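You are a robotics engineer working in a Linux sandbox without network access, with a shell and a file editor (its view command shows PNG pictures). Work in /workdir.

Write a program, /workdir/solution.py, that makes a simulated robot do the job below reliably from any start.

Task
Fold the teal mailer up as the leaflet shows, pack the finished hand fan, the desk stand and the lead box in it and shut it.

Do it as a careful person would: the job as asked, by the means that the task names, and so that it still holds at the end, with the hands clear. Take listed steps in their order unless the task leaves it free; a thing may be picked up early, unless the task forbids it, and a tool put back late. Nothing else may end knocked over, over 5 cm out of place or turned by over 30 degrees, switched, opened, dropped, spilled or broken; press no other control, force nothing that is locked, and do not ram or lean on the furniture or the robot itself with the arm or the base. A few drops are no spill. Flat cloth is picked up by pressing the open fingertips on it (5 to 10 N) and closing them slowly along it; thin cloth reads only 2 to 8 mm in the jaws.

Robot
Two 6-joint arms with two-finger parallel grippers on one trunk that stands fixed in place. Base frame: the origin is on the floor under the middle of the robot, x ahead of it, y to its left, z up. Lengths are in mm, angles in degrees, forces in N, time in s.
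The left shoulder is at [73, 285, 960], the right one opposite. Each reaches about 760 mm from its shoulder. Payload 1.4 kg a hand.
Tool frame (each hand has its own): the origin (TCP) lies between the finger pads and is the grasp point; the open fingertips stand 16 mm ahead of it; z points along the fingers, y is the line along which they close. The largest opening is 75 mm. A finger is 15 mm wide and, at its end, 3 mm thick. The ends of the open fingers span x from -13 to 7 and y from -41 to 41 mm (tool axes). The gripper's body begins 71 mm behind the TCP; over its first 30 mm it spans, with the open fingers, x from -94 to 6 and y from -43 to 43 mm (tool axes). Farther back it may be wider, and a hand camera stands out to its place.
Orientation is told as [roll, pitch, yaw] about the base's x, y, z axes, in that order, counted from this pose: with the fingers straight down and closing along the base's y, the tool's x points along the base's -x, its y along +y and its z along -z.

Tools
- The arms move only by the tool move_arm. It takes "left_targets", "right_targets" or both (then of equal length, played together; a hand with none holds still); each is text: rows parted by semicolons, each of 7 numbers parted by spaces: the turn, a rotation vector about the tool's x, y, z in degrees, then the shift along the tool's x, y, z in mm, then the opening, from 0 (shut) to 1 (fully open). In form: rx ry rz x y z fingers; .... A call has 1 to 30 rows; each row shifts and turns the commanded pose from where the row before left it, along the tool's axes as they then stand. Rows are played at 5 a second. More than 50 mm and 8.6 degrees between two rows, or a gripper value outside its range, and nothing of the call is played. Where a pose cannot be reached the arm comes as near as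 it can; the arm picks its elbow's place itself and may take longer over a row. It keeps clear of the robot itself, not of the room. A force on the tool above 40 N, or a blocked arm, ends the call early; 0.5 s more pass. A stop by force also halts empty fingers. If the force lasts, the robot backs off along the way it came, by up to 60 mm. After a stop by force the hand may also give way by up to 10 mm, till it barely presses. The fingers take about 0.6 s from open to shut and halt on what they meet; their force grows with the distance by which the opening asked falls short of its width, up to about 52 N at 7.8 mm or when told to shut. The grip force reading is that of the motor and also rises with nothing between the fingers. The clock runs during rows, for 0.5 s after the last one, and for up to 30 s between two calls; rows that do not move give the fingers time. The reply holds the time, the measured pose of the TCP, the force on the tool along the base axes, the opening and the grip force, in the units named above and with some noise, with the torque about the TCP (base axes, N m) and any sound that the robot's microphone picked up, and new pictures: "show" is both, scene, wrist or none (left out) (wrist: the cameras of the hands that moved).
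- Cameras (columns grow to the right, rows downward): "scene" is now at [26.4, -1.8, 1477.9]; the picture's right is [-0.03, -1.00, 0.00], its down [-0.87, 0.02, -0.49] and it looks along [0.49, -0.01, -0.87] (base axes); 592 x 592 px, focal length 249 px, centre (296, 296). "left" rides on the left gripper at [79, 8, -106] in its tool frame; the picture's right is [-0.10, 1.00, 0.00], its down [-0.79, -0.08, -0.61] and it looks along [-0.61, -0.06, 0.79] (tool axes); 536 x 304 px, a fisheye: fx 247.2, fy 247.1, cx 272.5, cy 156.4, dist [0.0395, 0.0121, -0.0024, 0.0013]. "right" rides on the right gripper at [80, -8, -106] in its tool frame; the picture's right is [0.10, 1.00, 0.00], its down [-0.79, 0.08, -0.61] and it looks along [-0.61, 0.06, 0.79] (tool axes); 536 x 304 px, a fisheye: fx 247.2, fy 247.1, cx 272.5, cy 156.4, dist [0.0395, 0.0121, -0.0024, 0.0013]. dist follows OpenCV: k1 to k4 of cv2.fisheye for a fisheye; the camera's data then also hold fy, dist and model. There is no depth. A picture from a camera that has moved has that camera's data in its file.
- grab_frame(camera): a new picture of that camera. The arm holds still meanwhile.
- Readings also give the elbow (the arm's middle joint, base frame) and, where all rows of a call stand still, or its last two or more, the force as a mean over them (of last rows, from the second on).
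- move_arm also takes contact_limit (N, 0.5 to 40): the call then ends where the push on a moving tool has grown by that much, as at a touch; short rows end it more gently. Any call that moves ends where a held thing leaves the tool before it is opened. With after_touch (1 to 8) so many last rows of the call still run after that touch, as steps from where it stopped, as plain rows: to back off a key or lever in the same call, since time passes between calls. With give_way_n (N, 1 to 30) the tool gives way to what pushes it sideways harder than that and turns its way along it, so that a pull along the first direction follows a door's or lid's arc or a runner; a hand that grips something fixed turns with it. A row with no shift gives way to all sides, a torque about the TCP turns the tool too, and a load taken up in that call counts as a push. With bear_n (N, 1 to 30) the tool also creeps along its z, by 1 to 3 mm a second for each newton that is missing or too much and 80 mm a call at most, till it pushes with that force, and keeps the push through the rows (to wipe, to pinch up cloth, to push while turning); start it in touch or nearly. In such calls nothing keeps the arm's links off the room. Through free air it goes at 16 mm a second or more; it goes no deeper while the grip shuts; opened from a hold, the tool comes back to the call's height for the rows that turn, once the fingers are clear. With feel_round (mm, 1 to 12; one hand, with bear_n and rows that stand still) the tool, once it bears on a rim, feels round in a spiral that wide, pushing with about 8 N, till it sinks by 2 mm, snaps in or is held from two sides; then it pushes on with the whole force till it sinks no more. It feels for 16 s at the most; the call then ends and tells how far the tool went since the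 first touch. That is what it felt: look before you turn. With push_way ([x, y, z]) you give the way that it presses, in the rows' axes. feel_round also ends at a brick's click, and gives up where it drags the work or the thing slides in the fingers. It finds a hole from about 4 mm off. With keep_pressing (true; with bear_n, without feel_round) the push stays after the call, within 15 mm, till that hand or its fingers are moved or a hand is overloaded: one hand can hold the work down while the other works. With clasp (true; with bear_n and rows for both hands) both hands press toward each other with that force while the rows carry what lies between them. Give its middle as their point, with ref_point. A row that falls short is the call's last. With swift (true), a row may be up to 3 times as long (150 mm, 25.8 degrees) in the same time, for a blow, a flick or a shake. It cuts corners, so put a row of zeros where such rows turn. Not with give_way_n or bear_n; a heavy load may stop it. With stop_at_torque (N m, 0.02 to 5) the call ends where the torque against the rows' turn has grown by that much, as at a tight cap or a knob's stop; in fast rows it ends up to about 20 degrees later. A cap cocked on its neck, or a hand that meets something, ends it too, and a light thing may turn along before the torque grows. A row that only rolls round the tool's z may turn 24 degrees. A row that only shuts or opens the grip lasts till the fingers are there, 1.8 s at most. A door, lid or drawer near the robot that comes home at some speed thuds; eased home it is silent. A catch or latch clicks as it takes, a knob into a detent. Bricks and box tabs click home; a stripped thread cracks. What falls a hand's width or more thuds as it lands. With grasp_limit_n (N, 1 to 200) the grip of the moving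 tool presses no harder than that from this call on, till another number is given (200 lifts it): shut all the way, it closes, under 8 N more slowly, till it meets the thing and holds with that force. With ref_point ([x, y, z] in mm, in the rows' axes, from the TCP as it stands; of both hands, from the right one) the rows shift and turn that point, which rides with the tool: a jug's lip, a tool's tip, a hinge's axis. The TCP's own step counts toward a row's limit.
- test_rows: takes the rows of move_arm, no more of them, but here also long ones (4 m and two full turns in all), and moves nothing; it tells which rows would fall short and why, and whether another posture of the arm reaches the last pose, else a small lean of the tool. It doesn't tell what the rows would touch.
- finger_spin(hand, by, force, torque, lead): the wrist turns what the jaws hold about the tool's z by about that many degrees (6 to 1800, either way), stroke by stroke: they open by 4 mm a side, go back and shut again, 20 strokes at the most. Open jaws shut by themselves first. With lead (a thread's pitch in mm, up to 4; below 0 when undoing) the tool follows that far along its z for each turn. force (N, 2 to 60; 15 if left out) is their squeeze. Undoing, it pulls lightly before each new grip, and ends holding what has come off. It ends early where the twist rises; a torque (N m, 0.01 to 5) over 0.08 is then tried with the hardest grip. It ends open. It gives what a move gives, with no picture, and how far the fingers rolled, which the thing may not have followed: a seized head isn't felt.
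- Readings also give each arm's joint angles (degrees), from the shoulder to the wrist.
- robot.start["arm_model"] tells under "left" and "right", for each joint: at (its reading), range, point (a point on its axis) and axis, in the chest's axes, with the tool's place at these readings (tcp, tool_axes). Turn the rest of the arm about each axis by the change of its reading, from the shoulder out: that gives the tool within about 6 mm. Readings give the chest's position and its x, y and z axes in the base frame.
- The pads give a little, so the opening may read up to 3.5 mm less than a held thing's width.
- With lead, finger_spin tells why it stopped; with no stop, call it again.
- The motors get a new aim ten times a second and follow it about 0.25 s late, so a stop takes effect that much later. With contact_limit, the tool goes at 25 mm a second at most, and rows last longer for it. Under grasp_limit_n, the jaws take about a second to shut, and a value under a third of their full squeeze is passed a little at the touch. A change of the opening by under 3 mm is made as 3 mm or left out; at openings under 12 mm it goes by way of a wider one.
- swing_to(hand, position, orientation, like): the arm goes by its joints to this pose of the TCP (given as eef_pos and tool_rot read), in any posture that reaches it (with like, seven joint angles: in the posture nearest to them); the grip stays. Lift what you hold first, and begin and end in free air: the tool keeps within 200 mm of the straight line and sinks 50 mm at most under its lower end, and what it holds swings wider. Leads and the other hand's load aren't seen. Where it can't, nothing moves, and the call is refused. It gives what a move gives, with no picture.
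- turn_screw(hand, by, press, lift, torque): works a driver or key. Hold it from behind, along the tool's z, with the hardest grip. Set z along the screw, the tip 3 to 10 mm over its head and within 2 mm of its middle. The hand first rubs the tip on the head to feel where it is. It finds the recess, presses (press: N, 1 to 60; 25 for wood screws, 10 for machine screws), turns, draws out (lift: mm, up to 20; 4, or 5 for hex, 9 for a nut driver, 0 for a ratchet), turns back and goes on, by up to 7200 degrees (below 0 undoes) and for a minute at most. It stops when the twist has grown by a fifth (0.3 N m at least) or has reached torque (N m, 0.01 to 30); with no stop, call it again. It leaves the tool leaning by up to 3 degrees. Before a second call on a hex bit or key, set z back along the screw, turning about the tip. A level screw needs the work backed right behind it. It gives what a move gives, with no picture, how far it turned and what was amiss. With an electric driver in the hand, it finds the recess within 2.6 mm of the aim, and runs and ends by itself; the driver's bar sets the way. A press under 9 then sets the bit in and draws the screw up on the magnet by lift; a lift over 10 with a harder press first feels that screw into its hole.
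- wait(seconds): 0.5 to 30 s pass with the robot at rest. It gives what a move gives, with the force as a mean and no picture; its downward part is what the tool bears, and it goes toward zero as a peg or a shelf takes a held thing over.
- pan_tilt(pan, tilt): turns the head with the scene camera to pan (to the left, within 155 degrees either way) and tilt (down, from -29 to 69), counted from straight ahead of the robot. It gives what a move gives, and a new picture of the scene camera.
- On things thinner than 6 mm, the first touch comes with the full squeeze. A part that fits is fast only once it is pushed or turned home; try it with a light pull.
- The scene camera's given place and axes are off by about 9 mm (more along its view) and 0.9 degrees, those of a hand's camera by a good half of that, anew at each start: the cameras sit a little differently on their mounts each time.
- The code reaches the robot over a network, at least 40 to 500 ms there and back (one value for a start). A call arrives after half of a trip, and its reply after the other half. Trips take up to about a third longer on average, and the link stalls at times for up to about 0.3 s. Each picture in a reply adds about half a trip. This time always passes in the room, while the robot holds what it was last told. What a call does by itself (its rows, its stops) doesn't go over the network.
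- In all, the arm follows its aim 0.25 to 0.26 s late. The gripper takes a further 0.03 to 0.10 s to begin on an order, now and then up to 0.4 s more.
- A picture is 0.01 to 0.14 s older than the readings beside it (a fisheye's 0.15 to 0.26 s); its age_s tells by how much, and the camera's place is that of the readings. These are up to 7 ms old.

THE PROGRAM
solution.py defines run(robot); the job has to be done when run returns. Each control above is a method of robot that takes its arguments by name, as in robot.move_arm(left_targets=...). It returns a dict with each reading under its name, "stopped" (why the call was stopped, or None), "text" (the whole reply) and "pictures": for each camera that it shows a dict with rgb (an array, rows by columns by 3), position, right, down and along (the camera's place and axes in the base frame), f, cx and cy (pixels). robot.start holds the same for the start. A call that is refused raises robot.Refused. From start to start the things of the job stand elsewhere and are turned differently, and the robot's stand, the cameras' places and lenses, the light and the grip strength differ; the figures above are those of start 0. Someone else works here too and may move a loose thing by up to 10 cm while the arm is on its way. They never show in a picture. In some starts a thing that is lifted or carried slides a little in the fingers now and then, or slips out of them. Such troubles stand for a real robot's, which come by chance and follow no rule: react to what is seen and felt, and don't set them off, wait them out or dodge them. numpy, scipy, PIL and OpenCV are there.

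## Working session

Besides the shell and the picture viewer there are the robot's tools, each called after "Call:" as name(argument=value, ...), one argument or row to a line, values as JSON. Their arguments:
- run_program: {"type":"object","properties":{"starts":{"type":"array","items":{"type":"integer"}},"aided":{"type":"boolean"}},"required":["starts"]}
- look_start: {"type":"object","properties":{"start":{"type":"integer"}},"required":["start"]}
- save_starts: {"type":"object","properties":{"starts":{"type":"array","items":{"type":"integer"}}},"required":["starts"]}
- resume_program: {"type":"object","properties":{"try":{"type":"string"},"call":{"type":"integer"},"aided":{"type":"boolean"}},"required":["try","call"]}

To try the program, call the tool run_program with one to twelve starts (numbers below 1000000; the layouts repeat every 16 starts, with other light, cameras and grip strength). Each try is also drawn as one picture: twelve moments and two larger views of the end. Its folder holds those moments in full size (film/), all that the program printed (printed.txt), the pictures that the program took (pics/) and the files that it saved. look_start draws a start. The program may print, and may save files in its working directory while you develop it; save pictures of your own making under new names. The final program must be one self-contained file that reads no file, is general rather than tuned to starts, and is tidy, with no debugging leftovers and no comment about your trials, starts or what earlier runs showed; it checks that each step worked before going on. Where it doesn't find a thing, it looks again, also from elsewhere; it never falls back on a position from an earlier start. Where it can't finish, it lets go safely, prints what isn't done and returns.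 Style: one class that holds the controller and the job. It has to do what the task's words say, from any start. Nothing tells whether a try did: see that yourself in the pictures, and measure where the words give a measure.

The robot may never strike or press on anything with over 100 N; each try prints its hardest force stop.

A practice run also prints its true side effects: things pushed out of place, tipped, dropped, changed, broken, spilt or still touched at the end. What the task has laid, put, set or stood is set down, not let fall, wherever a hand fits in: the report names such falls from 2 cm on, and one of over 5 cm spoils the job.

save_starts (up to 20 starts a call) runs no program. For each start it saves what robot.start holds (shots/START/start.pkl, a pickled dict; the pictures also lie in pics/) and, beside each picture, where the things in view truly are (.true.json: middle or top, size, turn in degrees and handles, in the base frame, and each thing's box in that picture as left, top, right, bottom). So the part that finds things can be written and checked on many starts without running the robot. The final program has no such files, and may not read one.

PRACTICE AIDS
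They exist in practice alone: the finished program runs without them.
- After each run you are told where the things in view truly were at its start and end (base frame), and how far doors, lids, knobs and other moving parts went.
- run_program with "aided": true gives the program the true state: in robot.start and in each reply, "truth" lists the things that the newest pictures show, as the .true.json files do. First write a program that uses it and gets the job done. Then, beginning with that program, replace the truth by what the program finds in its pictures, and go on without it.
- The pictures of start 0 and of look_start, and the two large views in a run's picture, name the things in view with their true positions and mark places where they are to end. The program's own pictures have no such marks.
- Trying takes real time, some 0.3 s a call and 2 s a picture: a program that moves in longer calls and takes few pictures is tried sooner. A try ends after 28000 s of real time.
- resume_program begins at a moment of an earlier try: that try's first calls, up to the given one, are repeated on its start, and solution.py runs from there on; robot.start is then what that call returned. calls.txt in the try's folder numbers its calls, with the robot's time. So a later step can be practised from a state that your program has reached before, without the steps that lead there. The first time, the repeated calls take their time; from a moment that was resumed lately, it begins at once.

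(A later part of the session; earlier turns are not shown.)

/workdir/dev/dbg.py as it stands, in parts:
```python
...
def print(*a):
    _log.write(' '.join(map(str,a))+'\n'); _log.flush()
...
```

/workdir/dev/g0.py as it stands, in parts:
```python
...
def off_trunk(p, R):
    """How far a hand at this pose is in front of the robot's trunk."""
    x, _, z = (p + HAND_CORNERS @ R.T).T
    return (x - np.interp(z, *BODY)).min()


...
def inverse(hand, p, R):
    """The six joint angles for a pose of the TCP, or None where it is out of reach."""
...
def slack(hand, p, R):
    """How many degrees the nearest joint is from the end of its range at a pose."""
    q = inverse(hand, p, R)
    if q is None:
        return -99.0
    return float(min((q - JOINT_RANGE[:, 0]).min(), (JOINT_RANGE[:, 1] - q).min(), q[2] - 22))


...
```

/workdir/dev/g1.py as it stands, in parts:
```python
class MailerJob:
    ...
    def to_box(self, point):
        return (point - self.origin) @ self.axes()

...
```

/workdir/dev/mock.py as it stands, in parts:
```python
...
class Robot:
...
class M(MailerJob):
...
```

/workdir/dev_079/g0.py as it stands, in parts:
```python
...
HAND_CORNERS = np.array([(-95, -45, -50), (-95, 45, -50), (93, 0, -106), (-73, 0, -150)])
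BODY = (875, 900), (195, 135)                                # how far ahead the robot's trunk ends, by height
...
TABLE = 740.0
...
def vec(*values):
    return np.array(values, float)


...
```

```bash
cd /workdir; cat dev/g2.py dev/g3.py
```

```text
    # ------------------------------------------------------------------ hand poses in the box frame

    def way(self, hand, point, lean, opening=None, push=(0, 0, 0), spot=TIP):
        """A waypoint that is told as for the left hand, and mirrored for the right one.

        The lean is (outward, toward the robot, camera turned outward); the spot of the tool
        comes to the point.
        """
        mirror = vec(1, SIDE[hand], 1)
        R = lean if np.ndim(lean) == 2 else leaning(*lean)
        return self.at(mirror * point, R * mirror * mirror[:, None], opening, mirror * push, mirror * spot)

    def go(self, hand, *points, **options):
        return self.move(**{hand: [self.way(hand, *point) for point in points]}, **options)

    def hold(self, hand, point, lean, force=11):
        """Press the box's floor down with the shut fingertips."""
        x, y = point
        self.go(hand, ((x, y + 40, 100), lean, 0), step=40)
        if not self.angles:
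            self.locate()
        self.land(hand, (x, y, 3), lean, 0, TIP)
        self.go(hand, ((x, y, 3), lean, 0, (0, 0, -force)), step=6)
        self.held = hand, (x, y), lean, force

    def let_go(self):
        hand, (x, y), lean, _ = self.held
        self.go(hand, ((x, y, 3), lean), ((x, y + 40, 100), lean), step=35)
        self.held = None

    def land(self, hand, point, lean, opening, spot, force=4):
        """Bring a spot of the tool down on what lies at a point, slowly at the end."""
        point, free = vec(*point), (0, 0, 0)
        self.go(hand, (point + 28 * Z, lean, opening, free, spot), step=22)
        self.go(hand, (point + 11 * Z, lean, opening, free, spot), step=9)
        self.go(hand, (point, lean, opening, (0, 0, -force), spot), step=3.5)

    def pry_wing(self, hand, lean, force):
        """Bend a flat wing by a fingertip that presses on its cut edge, so that it stays a little off the table."""
        def way(a, push, beyond=0.0):
            return vec(206, 101.7, 0) + (56.3 + beyond) * vec(0, cosd(a), sind(a)), lean, 1, push, OUTER_TIP

        self.land(hand, way(0, 0, 8)[0], lean, 1, OUTER_TIP, 1.5)
        self.go(hand, way(0, -2.5 * Z, 5), way(0, -force * Y - 2.5 * Z), step=4)
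        self.go(hand, *[way(a, -force * (1 - a / 90) * Y + Z * min(a / 8, 1.5)) for a in np.linspace(0, 26, 9)[1:]], step=4)
        self.call('wait', seconds=1)
        self.note_step('pried', hand, OUTER_TIP)
        self.go(hand, way(22, -0.4 * force * Y), way(18, (0, 0, 0), 14), step=6)
        self.note_step('left', hand, OUTER_TIP)

    def scoop_wing(self, hand, lean):
        """Get the outer finger under a wing and raise it between the two."""
        def way(a, push, radius):
            return vec(206, 101.7, 0) + radius * vec(0, cosd(a), sind(a)), lean, 0.4, push, (0, 15, 16)

        self.land(hand, way(0, 0, 65)[0], lean, 0.4, (0, 15, 16), 1.5)
        self.go(hand, way(0, -2 * Z, 59), way(0, -5 * Y - 2 * Z, 54), step=4)
        self.go(hand, *[way(a, (a / 14 - 5) * Y + Z * min(a / 8, 1.5), 54 - a / 4.5) for a in np.linspace(0, 48, 9)[1:]], step=4)
        self.note_step('scooped', hand, (0, 15, 16))

    def carry(self, x, y, yaw, grip):
        """Slide the mailer to a place with both hands, which are on it at the given waypoints."""
        def spots():
            return np.array([self.to_base(self.where(hand))[:2] for hand in HANDS])

        first, start = spots(), np.r_[self.origin[:2], self.yaw]
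        aim = now = start
        for _ in range(3):
            rest = vec(x, y, yaw) - now
            if np.linalg.norm(rest * (1, 1, 3)) < 6:
                break
            ways = {hand: [] for hand in HANDS}
            for *place, self.yaw in np.linspace(aim, aim + rest, 2 + int(abs(rest[2]) / 6))[1:]:
                self.origin = vec(*place, TABLE)
                for hand in HANDS:
                    p, R, opening, push = grip(hand)
                    drag = p - (ways[hand] or [self.goal[hand]])[-1][0]
                    ways[hand].append((p, R, opening, push + 3.5 * drag / (np.linalg.norm(drag) + 2)))
            self.move(**ways, step=10)
            aim, last = aim + rest, spots()
            spin = np.angle(complex(*(last[1] - last[0])) / complex(*(first[1] - first[0])), deg=True)
            now = np.r_[last.mean(0) + turn(Z, spin)[:2, :2] @ (start[:2] - first.mean(0)), start[2] + spin]
            self.debug('carried', now)
        self.origin, self.yaw = vec(*now[:2], TABLE), now[2]
        self.move(**{hand: [grip(hand)] for hand in HANDS}, step=10)

    def both(self, *points, **options):
        return self.move(**{hand: [self.way(hand, *point) for point in points] for hand in HANDS}, **options)

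    def slide_box(self, x, y):
        """Slide the mailer over the table under the shut fingertips of both hands."""
        def way(hand, out, height, force=0):
            lean = turn(Z, -SIDE[hand] * self.yaw) @ leaning(20, 5, 78)
            return self.way(hand, (along[hand], 150 + out, height), lean, 0, -force * Z)

        def both(*points, step):
            self.move(**{hand: [way(hand, *point) for point in points] for hand in HANDS}, step=step)

        most = -15 if self.angles.get('back') else 105
        along = {hand: np.clip(305 - self.to_base((0, 150 * SIDE[hand], 0))[0], -15, most) for hand in HANDS}
        both((50, 110), step=40)
        self.locate()
        both((0, 32), step=22)
        both((0, 15), step=9)
        both((0, 3, 5), step=3.5)
        self.carry(x, y, 0, lambda hand: way(hand, 0, 3, 5))
        both((0, 3), (50, 110), step=25)
        self.locate()
        self.note_step('slid', 'left')

    def place_box(self, place):
        """Slide the mailer till it lies at a place, square to the robot."""
        for _ in range(3):
            if np.linalg.norm(self.origin - place) < 14 and abs(self.yaw) < 4:
                return
            self.slide_box(*place[:2])

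    def relax(self, hand):
        """Take the hand's present pose as its goal, so that it no longer pulls."""
        self.move(**{hand: [(*self.pose(hand), None, np.zeros(3))]})

    @staticmethod
    def on_wing(wall, wing, twist, opening=0.0, push=(0, 0, 0), back=0.0, lid=0.0, lag=0.0, farther=0.0):
        """The waypoint of a hand that has the lid by a wing, at these angles of back wall and wing.

        The hand may lag behind the lid's turn, and hold it farther from its crease than is usual.
        """
        R = turn(Z, -twist) @ turn(X, -90) @ DOWN
        point = vec(np.interp(twist, (0, 21), (73, 56)) + farther, 101.7, 0)
        point = point + turn(X, wing) @ ((36 if twist < -5 else 26) * Y - back * R[:, 2])
        T = turn(Y, -wall - lid)
        return (vec(64 + 65 * cosd(wall), 0, 1.5 + 65 * sind(wall)) + T @ point,
                turn(Y, lag) @ T @ turn(X, wing) @ R, opening, push, (0, 0, 4))

    @staticmethod
    def on_front_wall(wall, opening=0.0, push=(0, 0, 0), back=0.0, tilt=0.0, flat=0.0):
        """The waypoint of a hand that has the front wall, with the floor tilted up about the back wall's crease."""
        R = turn(Y, tilt + wall - 90) @ leaning(33, 0, 90)
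        point = vec(64, 0, 1.5) + turn(Y, tilt) @ (vec(-128, 68, 0) + 44 * vec(-cosd(wall - flat), 0, sind(wall - flat)))
        return point - back * R[:, 2], R, opening, push, (0, 0, 4)

    def pinch(self, point, *hands, widest=6):
        """Shut the fingers at a waypoint, and tell whether card is between them."""
        self.move(**{hand: [self.way(hand, *point)] * 4 for hand in hands}, grasp_limit_n=200)
        if min(self.reading[hand + '_grasp_force'] for hand in hands) < 15:
            self.call('wait', seconds=1)
        return all(1 < self.reading[hand + '_opening'] < widest for hand in hands)

    def take_wing(self, hand):
        """Pry up one of the lid's wings and pinch it."""
        way = self.on_wing
        self.hold(OTHER[hand], (190, 70), (25, 15, 60))
        twist = np.interp(self.origin[0], (315, 385), (-12, -20))
        steep = way(0, 73, twist)[1]
        for force in (10.5, 0, 12, 0, 9, 13):
            self.go(hand, ((197, 170, 70), steep, 1, (0, 0, 0), OUTER_TIP), step=40)
            if force:
                self.pry_wing(hand, steep, force)
            self.scoop_wing(hand, steep)
            self.go(hand, way(0, 58, twist, 0.2, back=14), way(0, 58, twist, 0.2), step=6)
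            if self.pinch(way(0, 58, twist), hand):
                self.note_step('pinch', hand)
                self.let_go()
                return twist
            self.go(hand, way(0, 58, twist, 0.4, back=40), step=15)
            self.locate()
        raise Failed('the wing was missed')

    def lift_lid(self, hand, twist):
        """Raise lid and back wall so far that the wing can be taken anew, with the hand turned for the rest."""
        way = self.on_wing
        self.go(hand, *[way(a, np.interp(a, (20, 45, 65), (58, 45, 32)), twist,
                            push=min(a / 25, 2 + a / 60) * vec(-sind(a), 0, cosd(a))) for a in np.linspace(5, 64, 12)], step=12)
        self.call('wait', seconds=3)
        self.note_step('bw 64', hand)
        self.go(hand, way(45, 33, twist), way(27, 33, twist), *[way(26, 33, twist, 0.4, back=back) for back in (0, 0, 55)], step=14)
        self.angles.update({'back': 21, 'lid': 3, hand + '_wing': 28})

    def pinch_wing(self, hand, twist):
        """Look how the raised lid stands, and pinch its wing."""
        def way(opening=0.0, back=0.0):
            wall, wing, lid = (self.angles[name] for name in ('back', hand + '_wing', 'lid'))
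            return self.on_wing(wall, max(wing, 4), twist, opening, back=back, lid=lid)

        for _ in range(3):
            self.go(hand, ((110 - max(self.angles['back'] - 30, 0), 270, 165), (45, 10, 20), 0.6), step=35)
            self.locate(back=8, lid=5, **{hand + '_wing': 8})
            self.go(hand, way(0.6, 60), step=35)
            self.go(hand, way(0.6), step=14)
            self.settle(hand, within=4, tries=2)
            if self.pinch(way(), hand):
                self.note_step('wing again', hand)
                return
            self.go(hand, way(0.6), way(0.6), way(0.6, 60), step=14)
        raise Failed('the wing was missed')

    def round_crease(self, hand):
        """The distance and the angle of a hand's pinch from the back wall's crease."""
        x, _, z = self.where(hand, (0, 0, 4)) - (64, 0, 1.5)
        return math.hypot(x, z), math.degrees(math.atan2(z, x))

    def bend_back_wall(self, hand, twist, far, back):
        """Bend the back wall by the pinched wing, hold it there, and let it come back.

        The hand pushes along the arc only, and lags in its turn, so that the lid's crease stays straight.
        """
        def way(wall, force=0.0, down=0.0, lag=0.0):
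            return self.on_wing(wall, np.interp(wall, (45, 65, 90, 150), (28, 18, 2, -12)), twist,
                                push=force * vec(-sind(wall), 0, cosd(wall)) - down * Z, lag=lag, farther=farther)

        radius, start = self.round_crease(hand)
        farther = np.clip(radius - 65 - np.interp(twist, (0, 21), (73, 56)), -10, 10)
        extra, kink = 0.0, max(self.angles['lid'] - 5, 0)
        walls = np.arange(far, start + 4, -6)[::-1]
        for part in np.array_split(walls, math.ceil(len(walls) / 4)):
            self.go(hand, *[way(a, np.interp(a, (25, 60, 90), (1.5, 4, 5)) + extra, np.interp(a, (70, 100, 125, 155), (0, 1.5, 1.5, 6)),
                                np.interp(a, (40, 100), (0, 10)) + kink) for a in part], step=12)
            extra = np.clip(extra + 0.4 * (part[-1] - self.round_crease(hand)[1]), -2, 5)
            self.note_step(f'bw {part[-1]:.0f} at {self.round_crease(hand)[1]:.0f} {extra:.1f}', hand)
        if extra > 1:
            self.go(hand, way(far, 5 + extra, 6 * (far > 120), 10 + kink))
        self.call('wait', seconds=5 if far > 120 else 3)
        self.note_step('held', hand)
        self.go(hand, *[way(a, max(a - 100, 0) / 15, 1.0, max(a - 90, 0) / 8) for a in np.linspace(far - 10, back, 5)], step=18)
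        self.angles.update({'back': back - 4, 'lid': 4, hand + '_wing': 0 if far > 120 else 20})
        self.note_step('back', hand)

    def hold_floor(self, hand):
        self.hold(hand, (4, 166), (23, 18, -50))

    def raise_back_wall(self, hand):
        """Bend the back wall so far that it springs back to about upright; the hand keeps the wing."""
        twist = self.take_wing(hand)
        self.hold_floor(OTHER[hand])
        self.lift_lid(hand, twist)
        twist = np.interp(self.origin[0], (315, 385), (14, 2))
        self.pinch_wing(hand, twist)
        self.bend_back_wall(hand, twist, 90, 48)
        self.go(hand, *[self.on_wing(48, 26, twist, 0.5, back=back) for back in (0, 0, 60)], step=16)
        self.locate(back=10, lid=5, **{hand + '_wing': 10})
        if self.origin[0] < self.work[0] - 22 or abs(self.yaw) > 9:
            self.let_go()
            self.note_step('half up', hand)
            self.place_box(self.work)
            self.hold_floor(OTHER[hand])
        self.pinch_wing(hand, 21)
        for far in (158, 162, 162):
            self.bend_back_wall(hand, 21, far, 90)
            self.locate(back=15, lid=15)
            if self.angles['back'] > 74 and self.angles['lid'] < 16:
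                return
        raise Failed('the back wall does not stay up')
    def note_grip(self, hand, hinged=True):
        """Note how the hand lies on the front wall, or on a fixed wall, while the floor is on the table."""
        p, R = self.pose(hand)
        R = self.axes().T @ R
        normal = R[:, 1] * np.sign(R[0, 1])
        T = turn(Y, math.degrees(math.atan2(normal[0], normal[2]))) if hinged else np.eye(3)
        self.grip = hand, T.T @ (self.to_box(p) - FRONT_CREASE), T.T @ R, hinged

    def follow_grip(self):
        """Tell the mailer's place from the hand that holds it."""
        hand, p, R, _ = self.grip
        place, axes = self.pose(hand)
        across = axes @ R.T @ Y
        self.yaw = math.degrees(math.atan2(-across[0], across[1]))
        self.origin = (place - axes @ R.T @ p - self.axes() @ FRONT_CREASE) * (1, 1, 0) + TABLE * Z
        self.debug('  grip says', self.origin, round(self.yaw, 1))

    def steady(self, wall=88, down=8, heel=0):
        """The waypoint of the hand that holds the mailer; heel lifts the left side."""
        _, p, R, hinged = self.grip
        T, H, edge = turn(Y, wall * hinged), turn(X, heel), vec(0, -113 * np.sign(heel), 0)
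        return self.at(edge + H @ (FRONT_CREASE + T @ p - edge), H @ T @ R, 0, -down * Z, (0, 0, 0))

    def steer(self, *points, **options):
        return self.move(**{self.grip[0]: points}, **options)

    def shift_box(self, x, y):
        """Slide the mailer to a place by its front wall, square to the robot."""
        self.steer(self.steady(down=2), step=10)
        self.origin, self.yaw = vec(x, y, TABLE), 0.0
        self.steer(self.steady(down=2), self.steady(), step=14)
        self.locate()
        self.note_grip(self.grip[0], self.grip[3])
        self.steer(self.steady())

    def raise_front_wall(self, hand):
        """Tip the mailer back by its lid, take the front wall, set the floor down and bend the wall past upright."""
        other, way = OTHER[hand], self.on_front_wall
        self.let_go()
        self.origin, self.yaw = self.work + (-18, 10 * SIDE[hand], 0), 0.0
        self.go(other, *[self.on_wing(a, np.interp(a, (38, 80), (25, 0)), 21) for a in (78, 64, 50, 38)], step=14)
        self.note_step('tipped', other)
        away = [self.way(other, *self.on_wing(38, 25, 21, 0.3, back=back)) for back in (0, 0, 50)]
        self.angles.update({'floor': 35, 'back': 72, 'lid': 2, other + '_wing': 22})
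        for _ in range(3):
            self.locate(floor=12, back=12)
            tilt = self.angles['floor']
            if tilt < 15:
                raise Failed('the mailer does not tip back')
            bend = 56 - tilt
            self.go(hand, way(bend, 0.9, back=70, tilt=tilt, flat=0.8 * bend), step=40)
            self.go(hand, way(bend, 0.9, tilt=tilt, flat=0.8 * bend), step=12)
            if self.pinch(way(bend, tilt=tilt, flat=0.4 * bend), hand):
                break
            self.go(hand, *[way(bend, 0.9, back=back, tilt=tilt, flat=0.8 * bend) for back in (0, 0, 0, 70)], step=14)
        else:
            raise Failed('the front wall was missed')
        self.note_step('front pinch', hand)
        self.move(**{other: away + [self.way(other, (110, 290, 170), (35, 10, 20))]}, step=25)
        self.go(hand, *[way(90 - (90 - bend) * t / tilt, tilt=t, push=(0, 0, 9 * t / tilt - 9)) for t in np.linspace(tilt, 0, 5)[1:]], step=12)
        self.angles.update({'floor': 0, 'front': 88, other + '_wing': 12})
        self.locate(back=6, **{other + '_wing': 10})
        self.note_grip(hand)
        self.note_step('down', hand)
        self.steer(*[self.steady(a, 9) for a in (90, 100, 108)], step=10)
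        self.call('wait', seconds=5)
        self.steer(self.steady(100, 6), self.steady(90, 4), step=14)
        self.note_step('fw 90', hand)
        if self.reading[hand + '_opening'] < 1:
            raise Failed('the front wall slipped out of the fingers')

    def fold_ears(self, hand, far=158):
        """Push the two ears on this hand's side far in, so that they spring back to square."""
        for end, leans, height, ahead in ((1, [(46, 30, -15), (43, 34, -32), (42, 36, -40)], 32, 1.5),
                                          (-1, [(14, 14, 0), (12, 20, 0), (8, 6, 0)], 45, 15)):
            def way(a, radius=44, up=0.0, force=0.0):
                along, inward = vec(-end * sind(a), cosd(a), 0), vec(-end * cosd(a), -sind(a), 0)
                lean = [np.interp(a, (0, 90, 150), part) for part in zip(*leans)]
                return vec(64 * end, 109.8, height + up) + radius * along - 7 * inward, lean, 0, force * inward

            self.go(hand, ((60 * end, 235, 115), leans[0], 0), ((103 * end, 205, height + 18), leans[0]), step=35)
            aim = far - 22
            self.go(hand, way(-35, 54), *[way(a, force=1 + a / 100) for a in np.linspace(0, aim, 10)], step=14)
            for _ in range(3):
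                x, y, _ = (self.where(hand) * (-end, SIDE[hand], 1)) + (64, -109.8, 0)
                short = far - math.degrees(math.atan2(x, y) % (2 * math.pi) + math.asin(ahead / math.hypot(x, y)))
                self.note_step(f'ear {end} {far - short:.0f}', hand)
                if short < 2:
                    break
                aim += min(short, 20)
                self.go(hand, way(aim, force=2.5), step=6)
            self.call('wait', seconds=3)
            self.note_step(f'ear {end}', hand, cam=1)
            self.go(hand, way(120), way(90, up=15), ((0, 185, 95), (25, 24, 0)), step=20)
            self.note_step('ear left', hand)
        self.angles.update({hand + '_back_ear': 90, hand + '_front_ear': 90})

    def dress_back_wall(self, hand):
        """Set the back wall upright again where folding the ears has pushed it back."""
        way = self.on_wing
        self.steer(self.steady(70))
        self.follow_grip()
        self.angles.update({'front': 70, 'back': 72, 'lid': 2, hand + '_wing': 4})
        for far in (100, 108, 116):
            self.pinch_wing(hand, 21)
            lid = -np.clip(2 * self.angles['lid'] - 10, 0, 25)
            self.go(hand, *[way(a, -4, 21, push=2 * vec(-sind(a), 0, cosd(a)), lid=lid) for a in np.linspace(80, far, 4)], step=12)
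            self.call('wait', seconds=4)
            self.note_step('dress', hand)
            self.go(hand, *[way(a, -4, 21, 0.8) for a in (100, 100, 92, 84)], step=12)
            self.go(hand, way(84, 0, 21, 0.8, back=65), ((50, 230, 160), (55, 15, 10), 0.8), ((0, 280, 120), (52, 10, 0), 0), step=25)
            self.angles.update({'back': 85, 'lid': 2, hand + '_wing': 3})
            self.locate(back=6, lid=3)
            self.note_step('dressed', hand)
            if self.angles['back'] + 0.6 * min(self.angles['lid'], 5) > 82:
                return
        raise Failed('the back wall does not stay upright')

    def roll_side_wall(self, hand):
        """Raise a side panel, roll its inner wall over the ears and squeeze it home."""
        def way(outer, top, lean, opening=0.0, reach=43.0, force=0.0, off=3.0):
            angles = outer + top * vec(0, 0.5, 1)
            along = np.array([vec(0, cosd(a), sind(a)) for a in angles])
            normal = np.cross(X, along[2])
            point = vec(-22, 113.3, 1.5) + vec(65, 6.7, reach) @ along - off * normal
            return point, (lean, 18, 0), opening, force * normal, (0, -37.5 * opening, 16)

        lean, self.clicks = (52, 10, 0), 0
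        self.go(hand, ((-35, 280, 110), lean, 0), step=35)
        self.steer(self.steady(70, 1, 8 * SIDE[hand]), step=14)
        self.go(hand, ((-35, 275, 14), lean), ((-35, 228, 12), lean), step=14)
        self.note_step('under', hand, cam=1)
        self.move(**{hand: [self.way(hand, (-35, 222, 22), lean)], self.grip[0]: [self.steady(70, down=7)]}, step=10)
        self.note_step('lowered', hand, cam=1)
        self.go(hand, way(25, 6, 52, off=10), way(45, 18, 50, off=6), way(65, 28, 42, force=1), step=12)
        self.note_step('65', hand)
        self.go(hand, way(82, 38, 32, force=1), step=12)
        self.steer(self.steady(90, down=9), step=12)
        self.follow_grip()
        self.go(hand, way(90, 55, 18, 0.5, force=1.5), step=12)
        self.note_step('90', hand)
        self.go(hand, way(90, 75, 2, 0.9, force=2), way(90, 95, -12, 1, force=3), step=10)
        self.note_step('over', hand, cam=1)
        self.go(hand, way(90, 110, -12, 1, force=4), way(90, 122, -10, 0.95, force=4), step=8)
        self.note_step('astride', hand, cam=1)
        final = (-22, 110, 24), (0, 18, 0), 0, (0, 0, -3)
        self.go(hand, *[((-22, y, z), (lean, 18, 0), opening, (0, 0, -3))
                        for y, z, lean, opening in ((103, 32, -9, 0.8), (104, 29, -7, 0.62), (106, 26, -4, 0.42), (108, 24, -2, 0.22))], step=8)
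        self.note_step('closing', hand, cam=1)
        self.go(hand, final, final, final, step=8)
        self.note_step('squeezed', hand)
        if not 6.5 < self.reading[hand + '_opening'] < 11:
            raise Failed(f'the {hand} side wall does not roll over its ears')
        self.angles.update({f'{hand}_{part}': 90 for part in ('outer', 'top', 'inner')})

    def click_side_wall(self, hand):
        """Press the pinched double wall down, with less and less of a squeeze, till its tabs click into the floor."""
        lean = (0, 18, 0)
        for _ in range(3):
            press = (-22, 110, self.where(hand)[2]), lean, 0, (0, 1.5, -25)
            self.go(hand, press, step=8)
            for limit in (13, 9.5, 7, 5):
                self.go(hand, press, press, grasp_limit_n=limit)
                self.note_step(f'pressed {limit} {self.clicks}', hand)
                if self.clicks > 1 or self.where(hand)[2] < 12:
                    break
            self.move(**{hand: [(*self.pose(hand), 0, np.zeros(3))]}, grasp_limit_n=200, step=12)
            self.note_step('relaxed', hand)
            if self.clicks > 1:
                return
            self.go(hand, *[((-22, 110, z), lean, 0.17) for z in (self.where(hand)[2], 38, 38)], step=8)
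            self.pinch(((-22, 110, 38), lean, 0), hand)
        if not self.clicks:
            raise Failed(f'the tabs of the {hand} side wall do not click home')

    def hand_over(self, hand):
        """Hold the mailer by the finished side wall, and let go of the front wall."""
        other = OTHER[hand]
        self.follow_grip()
        self.note_grip(hand, hinged=False)
        self.steer(self.steady())
        self.go(other, self.on_front_wall(90, 0.3), self.on_front_wall(90, 0.3), self.on_front_wall(90, 0.3, back=50), step=20)
        self.note_step('handed over', hand)

    def leave_side_wall(self, *hands):
        """Let go of finished side walls, and take the hands up and out to the sides."""
        for hand in hands:
            self.relax(hand)
        lean = (0, 25, 0)
        self.move(**{hand: [(*self.goal[hand], 0.35)] * 2 + [self.way(hand, *point) for point in (
            ((-48, 112, 95), lean), ((-50, 200, 125), lean), ((-30, 280, 130), (0, 10, 70), 1))] for hand in hands}, step=18)
```

```bash
cd /workdir; cat dev/g5.py dev/mock.py
```

```text
    # ------------------------------------------------------------------ shutting

    @staticmethod
    def on_lid(lid, point):
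        """A point of the lid's frame (from its crease outward, left, inward) in the box frame."""
        return vec(64.5, 0, 66.5) + turn(Y, -90 - lid) @ point

    def hold_side_wall(self, hand):
        """Pinch a finished side wall from above."""
        lean = (0, 25, 0)
        for _ in range(3):
            self.go(hand, ((-55, 200, 130), lean, 0.4), step=35)
            if not self.locate():
                raise Failed('the box does not stand as it should')
            self.go(hand, ((-48, 112, 95), lean), step=30)
            self.go(hand, ((-40, 112, 72), lean), ((-30, 111, 40), lean), step=14)
            if self.pinch(((-30, 110, 40), lean, 0), hand, widest=13):
                self.note_grip(hand, hinged=False)
                self.note_step('side wall', hand)
                return
            self.leave_side_wall(hand)
        raise Failed('the side wall was missed')

    def fold_flap(self, hand):
        """Pinch the tuck flap from its side and fold it in, while the lid leans back."""
        def way(lid, flap, opening=0.0, force=0.0, back=0.0):
            R = turn(Z, -8) @ turn(X, -90) @ DOWN
            point = vec(124.7, 0, 0) + turn(Y, -flap) @ (vec(24, 58, 0) - back * R[:, 2])
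            return self.on_lid(lid, point), turn(Y, -90 - lid - flap) @ R, opening, force * vec(cosd(lid), 0, sind(lid))

        self.angles['flap'] = 1
        for _ in range(4):
            self.go(hand, ((45, 260, 215), (60, 10, 10), 0.7), step=35)
            self.locate(lid=5, flap=10)
            lid, flap = self.angles['lid'] + 0.5 * (self.angles['back'] - 90), self.angles['flap']
            if flap > 52:
                return
            flap *= flap > 15
            self.go(hand, way(lid, flap, 0.7, back=70), step=35)
            self.go(hand, way(lid, flap, 0.7), step=14)
            if self.pinch(way(lid, flap), hand):
                self.note_step('flap', hand)
                self.go(hand, *[way(-a / 5.5, a, force=2 + a / 35) for a in np.linspace(flap, 118, 7)[1:]], step=14)
                self.call('wait', seconds=4)
                self.note_step('held', hand)
                self.go(hand, way(-8, 90, force=2), way(0, 68), step=16)
                lid, flap, self.angles['flap'] = 0, 64, 67
            self.go(hand, *[way(lid, flap, 0.45, back=back) for back in (0, 0, 0, 75)], step=16)
        raise Failed('the tuck flap does not stay folded')

    def at_wing(self, wing, turned, opening=0.0, force=0.0, back=0.0, off=0.0):
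        """The waypoint of a hand whose outer finger lies on a wing of the upright lid."""
        R, T = turn(X, turned) @ turn(Z, -15) @ turn(X, -90) @ DOWN, turn(Y, -91)
        point = vec(80, 101.7, 0) + turn(X, wing) @ vec(0, 24, -1.5 - off) - back * R[:, 2]
        return self.on_lid(1, point), T @ R, opening, force * T @ turn(X, wing) @ Z - Z * (opening < 0.5), (0, 37.5 * opening + 1, 16)

    def fold_wings(self):
        """Fold both wings in a pinch, and push them on past square with the outer fingers."""
        def open_round(back):
            return {hand: [self.way(hand, *way(wing, max(wing, 9), 0.6, back=back, off=21))]
                    for hand in HANDS for wing in [self.angles[hand + '_wing']]}

        way = self.at_wing
        self.angles.update(left_wing=3, right_wing=3)
        for _ in range(3):
            self.both(((0, 270, 170), (45, 10, 20), 0.6), step=35)
            self.locate(left_wing=12, right_wing=12, lid=6)
            start = min(self.angles['left_wing'], self.angles['right_wing'])
            if start > 46:
                return
            self.move(**open_round(60), step=35)
            self.move(**open_round(0), step=14)
            self.pinch(way(start, max(start, 9)), *HANDS)
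            self.two('wings')
            self.both(*[way(a, a, force=a / 50) for a in np.linspace(max(start, 5), 74, 6)[1:]], step=14)
            self.both(*[way(74 + 26 * t, 74, 0.1 + 0.2 * t, 3 + 3.5 * t) for t in np.linspace(0, 1, 5)], step=10)
            self.call('wait', seconds=3)
            self.two('held')
            self.both(way(70, 62, 0.5, off=8), way(58, 50, 0.6, off=21, back=55), step=14)
            self.angles.update(left_wing=55, right_wing=55)
        raise Failed('the wings do not stay folded')

    def astride(self, lid, wing, width=55, force=0.0, press=0.0, out=0.0, lean=15):
        """The waypoint of a hand that has one finger on a wing and the other on the back of the lid."""
        R = turn(X, -lean) @ turn(Z, -45) @ np.column_stack([X, Z, -Y])
        point = vec(88, 101.7 + out, 0) + turn(X, wing) @ vec(0, 33, -1.5)
        T = turn(Y, -90 - lid)
        return self.on_lid(lid, point), T @ R, width / 75, T @ vec(0, -force, press), (5, width / 2 + 1, 16)

    def tuck_wings(self):
        """Hold both wings in and draw the lid down till they are caught inside the side walls."""
        way = self.astride
        self.both(way(2, 65, out=45), step=30)
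        self.both(way(2, 65, force=1), way(2, 80, force=3), way(2, 98, force=5, lean=18), step=8)
        self.two('in')
        self.both(way(8, 98, 42, 5, 1, lean=20), way(20, 98, 40, 5, 2, lean=22), step=8)
        self.two('20')
        self.both(way(32, 98, 40, 5, 2, lean=25), way(42, 98, 40, 5, 2.5, lean=25), step=8)
        self.two('42')
        self.both(way(56, 110, 40, 2, 2, lean=25), way(66, 110, 40, 2, 2.5, lean=25), step=8)
        self.call('wait', seconds=3)
        self.two('66')
        self.both(way(50, 100, 52, lean=25), way(42, 70, 55, out=35, lean=25), step=12)
        self.both(((-10, 230, 190), (20, 10, 80), 0.8), step=30)
        self.angles.update(left_wing=86, right_wing=86, lid=30)
        self.origin = self.to_base((-20, 0, 0))
        self.locate(left_wing=8, right_wing=8, lid=10, flap=10)

    def look_from_side(self, **doubts):
        """Fit the angles of lid and flap to a picture from the left hand, which sees them edge on."""
        self.go('left', ((-10, 215, 115), (20, 5, 85), 1), ((-10, 215, 115), (20, 5, 85)), step=30)
        self.locate()
        self.locate(self.shot('left'), **doubts)

    def on_flap(self, lid, along, width, force=0.0, press=0.0):
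        """The waypoint of the left hand with one finger on the tuck flap and the other on the back of the lid."""
        push = turn(Y, -90 - lid) @ (-force * unit((along, 0, 18)) + press * Z)
        return self.way('left', self.on_lid(lid, vec(along, 0, 36)), leaning(5, lid - 45, 90), width / 75, push,
                        (0, -width / 2 - 1, 16))

    def on_top(self, lid, rake, width, press=0.0, off=0.0):
        """The waypoint of the left hand with its rear finger on the lid, and leaning by the rake from square to it."""
        return self.way('left', self.on_lid(lid, vec(70, 0, -2 - off)), leaning(5, lid - 90 + rake, 90), width / 75,
                        turn(Y, -90 - lid) @ (press * Z), (0, width / 2 + 1, 16))

    def tuck_flap(self):
        """Bend the flap in till it passes the front wall, while the other hand backs the box, and press the lid home."""
        def backstop(force):
            return self.way('right', (73, 15, 40), lean, 0, (-force, 0, 0))

        def found():
            x, _, z = self.where('left', (0, -27, 16)) - self.on_lid(0, (0, 0, 0))
            return math.hypot(x, z), math.degrees(math.atan2(-x, z)) - 19

        way, lean, start = self.on_flap, (48, -4, 25), self.angles['lid'] - 6
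        behind = [self.way('right', point, lean, 0) for point in ((90, 170, 110), (100, 25, 48))]
        above = self.way('left', (-20, 130, 215), (10, 0, 90), 0.72)
        self.move(left=[above, way(start - 12, 152, 54)], right=behind, step=30)
        self.move(left=[way(start, 152, 54), way(max(start + 8, 42), 150, 54, press=1)], right=[backstop(0), backstop(0.5)], step=9)
        self.note_step('A', 'left')
        start = max(start + 8, 43)
        self.move(left=[way(start, 130, 54, 2, 1), way(start + 2, 106, 52, 5, 1.5)], right=[backstop(1.5), backstop(2.5)], step=8)
        for lid in np.linspace(start + 4, 72, 5):
            self.origin = self.to_base((np.clip(self.where('right')[0] - 73, -4, 4), 0, 0))
            self.move(left=[way(lid, 106, 52, 6.5, 2)], step=8)
            self.settle('left', within=4, most=7)
            self.note_step(f'{lid:.0f} {np.round(found())} {self.where("right")} {self.trim["left"]}', 'left', (0, -27, 16))
        radius, lid = found()
        self.trim['left'] = np.zeros(6)
        if radius < 121 and lid > 65:
            self.move(left=[self.on_top(73, 30, 58, 2.5), self.on_top(75, 12, 72, 3)], right=[backstop(0)], step=8)
            self.note_step('turned', 'left', (0, 37, 16))
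            self.move(left=[self.on_top(82, 3, 75, 4), self.on_top(90, -5, 75, 7)], step=8)
            self.call('wait', seconds=5)
            self.note_step('pressed', 'left', (0, 38, 16))
            self.move(left=[self.on_top(90, -5, 75), self.on_top(90, -5, 75, off=45)], step=10)
            self.angles.update(lid=88, flap=90)
        else:
            self.move(left=[way(lid - 10, 110, 52, 4), way(45, 150, 56), way(25, 155, 60)], right=[backstop(0)], step=10)
            self.angles.update(lid=38, flap=70)
        self.move(left=[above], right=behind[::-1], step=25)
        self.note_step('off', 'left')

    def shut_lid(self):
        """Tuck the flap in, till the lid is seen to stay down."""
        for _ in range(4):
            self.look_from_side(lid=12, flap=10)
            self.note_step('side view', 'left')
            if self.angles['lid'] > 84:
                return
            if self.angles['lid'] > 64:
                self.press_lid()
            elif self.angles['flap'] > 50:
                self.tuck_flap()
        raise Failed('the lid does not stay shut')

    def press_lid(self):
        """Press home a lid whose flap is already behind the front wall."""
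        lean = (15, 0, 30)
        self.go('left', ((-30, 120, 150), lean, 0), ((-30, 10, 140), lean), step=25)
        self.go('left', ((-25, 0, 110), lean), ((-30, 0, 68), lean, 0, (0, 0, -3)), ((-30, 0, 68), lean, 0, (0, 0, -9)), step=8)
        self.call('wait', seconds=5)
        self.go('left', ((-30, 0, 100), lean), ((-30, 150, 150), lean), step=20)
        self.angles.update(lid=88, flap=90)
# kinematic dry run: python errors, reach margins, clearance from lid while packing
exec(open('/workdir/dev/sim.py').read())
class Robot:
    class Refused(Exception): pass
    def __init__(r):
        r.pose={h:(vec(240,430*SIDE[h],960),DOWN) for h in HANDS}; r.o={h:75 for h in HANDS}; r.t=0; r.card={h:2.1 for h in HANDS}; r.watch=None; r.start=r.reply()
    def reply(r,text=''):
        d=dict(t=r.t,text=text,stopped=None,pictures={})
        for h in HANDS:
            p,R=r.pose[h]; d[h+'_eef_pos']=p; d[h+'_tool_rot']=Rotation.from_matrix(R@DOWN).as_euler('xyz',degrees=True)
            d[h+'_opening']=max(r.o[h],r.card[h]); d[h+'_grasp_force']=50; q=inverse(h,p,R); d[h+'_joint angles']=np.insert(q if q is not None else np.zeros(6),2,0)
        return d
    def move_arm(r,grasp_limit_n=None,contact_limit=None,**a):
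        for h in HANDS:
            if h+'_targets' in a:
                rows=[np.array(x.split(),float) for x in a[h+'_targets'].split(';')]; assert len(rows)<=30
                for w in rows:
                    assert np.linalg.norm(w[:3])<=8.6 and np.linalg.norm(w[3:6])<=50 and 0<=w[6]<=1,w
                    p,R=r.pose[h]; r.pose[h]=p+R@w[3:6],R@from_rotvec(w[:3]); r.o[h]=75*w[6]
        r.t+=.5+.2*len(rows); return r.reply('click click' if grasp_limit_n==13 else '')
    def wait(r,seconds): r.t+=seconds; return r.reply()
class M(MailerJob):
    worst={}
    def aim(s,h,p,R,o,push):
        import inspect
        f=[x.function for x in inspect.stack(0)[1:7] if x.function not in('move','go','both','steer','<listcomp>','<dictcomp>','travel','bear','pinch','settle')][0]
        w=s.worst.setdefault(f,[99,999,(999,)]); w[0]=min(w[0],slack(h,p,R)); w[1]=min(w[1],off_trunk(p,R))
        if f in('lay','leave_side_wall','hold_side_wall','look_from_side'):
            a=s.angles; A=dict(fw=90,bw=90,low=90,lwt=90,liw=90,row=90,rwt=90,riw=90,lid=a.get('lid',0),tf=a.get('flap',0),llw=a.get('left_wing',0),rlw=a.get('right_wing',0))
            Q={k:v@s.axes().T+s.origin for k,v in panels(A).items() if k in('lid','tf','llw','rlw')+(('fw',) if s.carried==FAN else ())}
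            w[2]=min(w[2],(*gap(parts(h,p,R,max(o,s.robot.card[h]/75)),Q),s.to_box(p).round().tolist()))
        s.goalpose=p,R
        return super().aim(h,p,R,o,push*0)
    def note_step(s,*a,**k): pass
    two=mark=items=debug=note_step
    def shot(s,*a): return None
    def look_at_seat(s,n): return 0
    def refit(s,*a): return True
    def locate(s,pic=None,**d):
        if d.get('back')==15: s.angles.update(back=88,lid=1)
        return True
    def roll_side_wall(s,h): s.robot.card[h]=8.5; super().roll_side_wall(h)
    def take(s,n,w): s.robot.card[TAKER[n]]=WIDTH[n]; return super().take(n,w)
    def shut(s): s.robot.card=dict(left=2.1,right=2.1); super().shut()
for first,y,x in (('left',-45,385),('right',45,375),('right',100,385),('left',-45,315)):
    s=M(Robot()); M.worst={}; s.first=first; s.work=vec(385,y,TABLE); s.origin=vec(x,y,TABLE); s.far=700
    s.places={FAN:(vec(520,380,TABLE),turn(Z,-90)),STAND:(vec(500,-330,TABLE),turn(Z,90)),LEAD_BOX:(vec(590,y-190,TABLE),turn(Z,50))}
    for f in (s.fold_walls,s.fold_sides,s.pack_things,s.shut): f()
    print(first,y,x,round(s.robot.t),{k:(round(v[0]),round(v[1]),*(v[2] if v[2][0]<25 else ())) for k,v in s.worst.items() if v[0]<7 or v[1]<10 or v[2][0]<25})
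s.carried=FAN; s.let_go_of_all()
```

```bash
cd /workdir; cat > /tmp/m2.py <<'EOF'
src=open('/workdir/dev/mock.py').read()
src=src[:src.index("for first,y,x in")]
exec(src)
old=M.aim
def aim(s,h,p,R,o,push):
    import inspect
    f=[x.function for x in inspect.stack(0)[1:7] if x.function not in('move','go','both','steer','<listcomp>','<dictcomp>','travel','bear','pinch','settle')][0]
    if off_trunk(p,R)<3:
        C=p+HAND_CORNERS@R.T; i=np.argmin(C[:,0]-np.interp(C[:,2],*BODY)); print(f,h,'trunk',i,C[i].round(),round(off_trunk(p,R)))
    if slack(h,p,R)<3: print(f,h,'slack',round(slack(h,p,R)),s.to_box(p).round(),inverse(h,p,R))
    return MailerJob.aim(s,h,p,R,o,push*0)
M.aim=aim
np.set_printoptions(precision=0,suppress=True)
for first,y,x in (('left',-45,385),('right',100,385)):
    print('=====',first,y,x)
    s=M(Robot()); M.worst={}; s.first=first; s.work=vec(385,y,TABLE); s.origin=vec(x,y,TABLE); s.far=700
    for f in (s.fold_walls,s.fold_sides,s.shut): f()
EOF
time python3 /tmp/m2.py 2>&1 | awk '{k=$1" "$2" "$3; c[k]++; if (c[k]%4==1 || $1=="=====") print}' | head -70
```

```text
===== left -45 385
lift_lid left slack 1 [115. 134. 130.] [ 12.  44. 132. -87.  53.  25.]
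fold_ears left trunk 2 [142. 164. 885.] -4
fold_ears left trunk 2 [153. 132. 875.] -15
fold_ears right trunk 2 [ 142. -253.  885.] -4
fold_ears right trunk 2 [ 153. -221.  875.] -15
tuck_wings right slack 3 [  59. -176.  163.] [-5. 60. 51. 85. 49. 57.]
tuck_flap left slack 2 [-12. 111. 227.] [ 32.  38.  56.  86.  79. -58.]
tuck_flap left slack -99 [ 22.  23. 210.] None
tuck_flap left slack -99 [  9.   1. 198.] None
tuck_flap left slack -99 [-16.   1. 182.] None
===== right 100 385
lift_lid right slack -6 [ 105. -135.  134.] [ 20.  48. 129. -94.  57.  25.]
fold_ears right trunk 2 [143. -87. 878.] -18
fold_ears left trunk 2 [143. 286. 878.] -18
tuck_wings right slack 2 [  63. -169.  162.] [-4. 61. 49. 86. 48. 63.]
tuck_flap left slack -15 [ -3.  89. 222.] [ 33.  55.  26. 103.  77. -57.]
tuck_flap left slack -99 [ 30.   1. 206.] None
tuck_flap left slack -99 [  2.   1. 196.] None
tuck_flap left slack -99 [-22.   1. 177.] None
real	0m36.151s
user	0m34.523s
sys	0m0.447s
```

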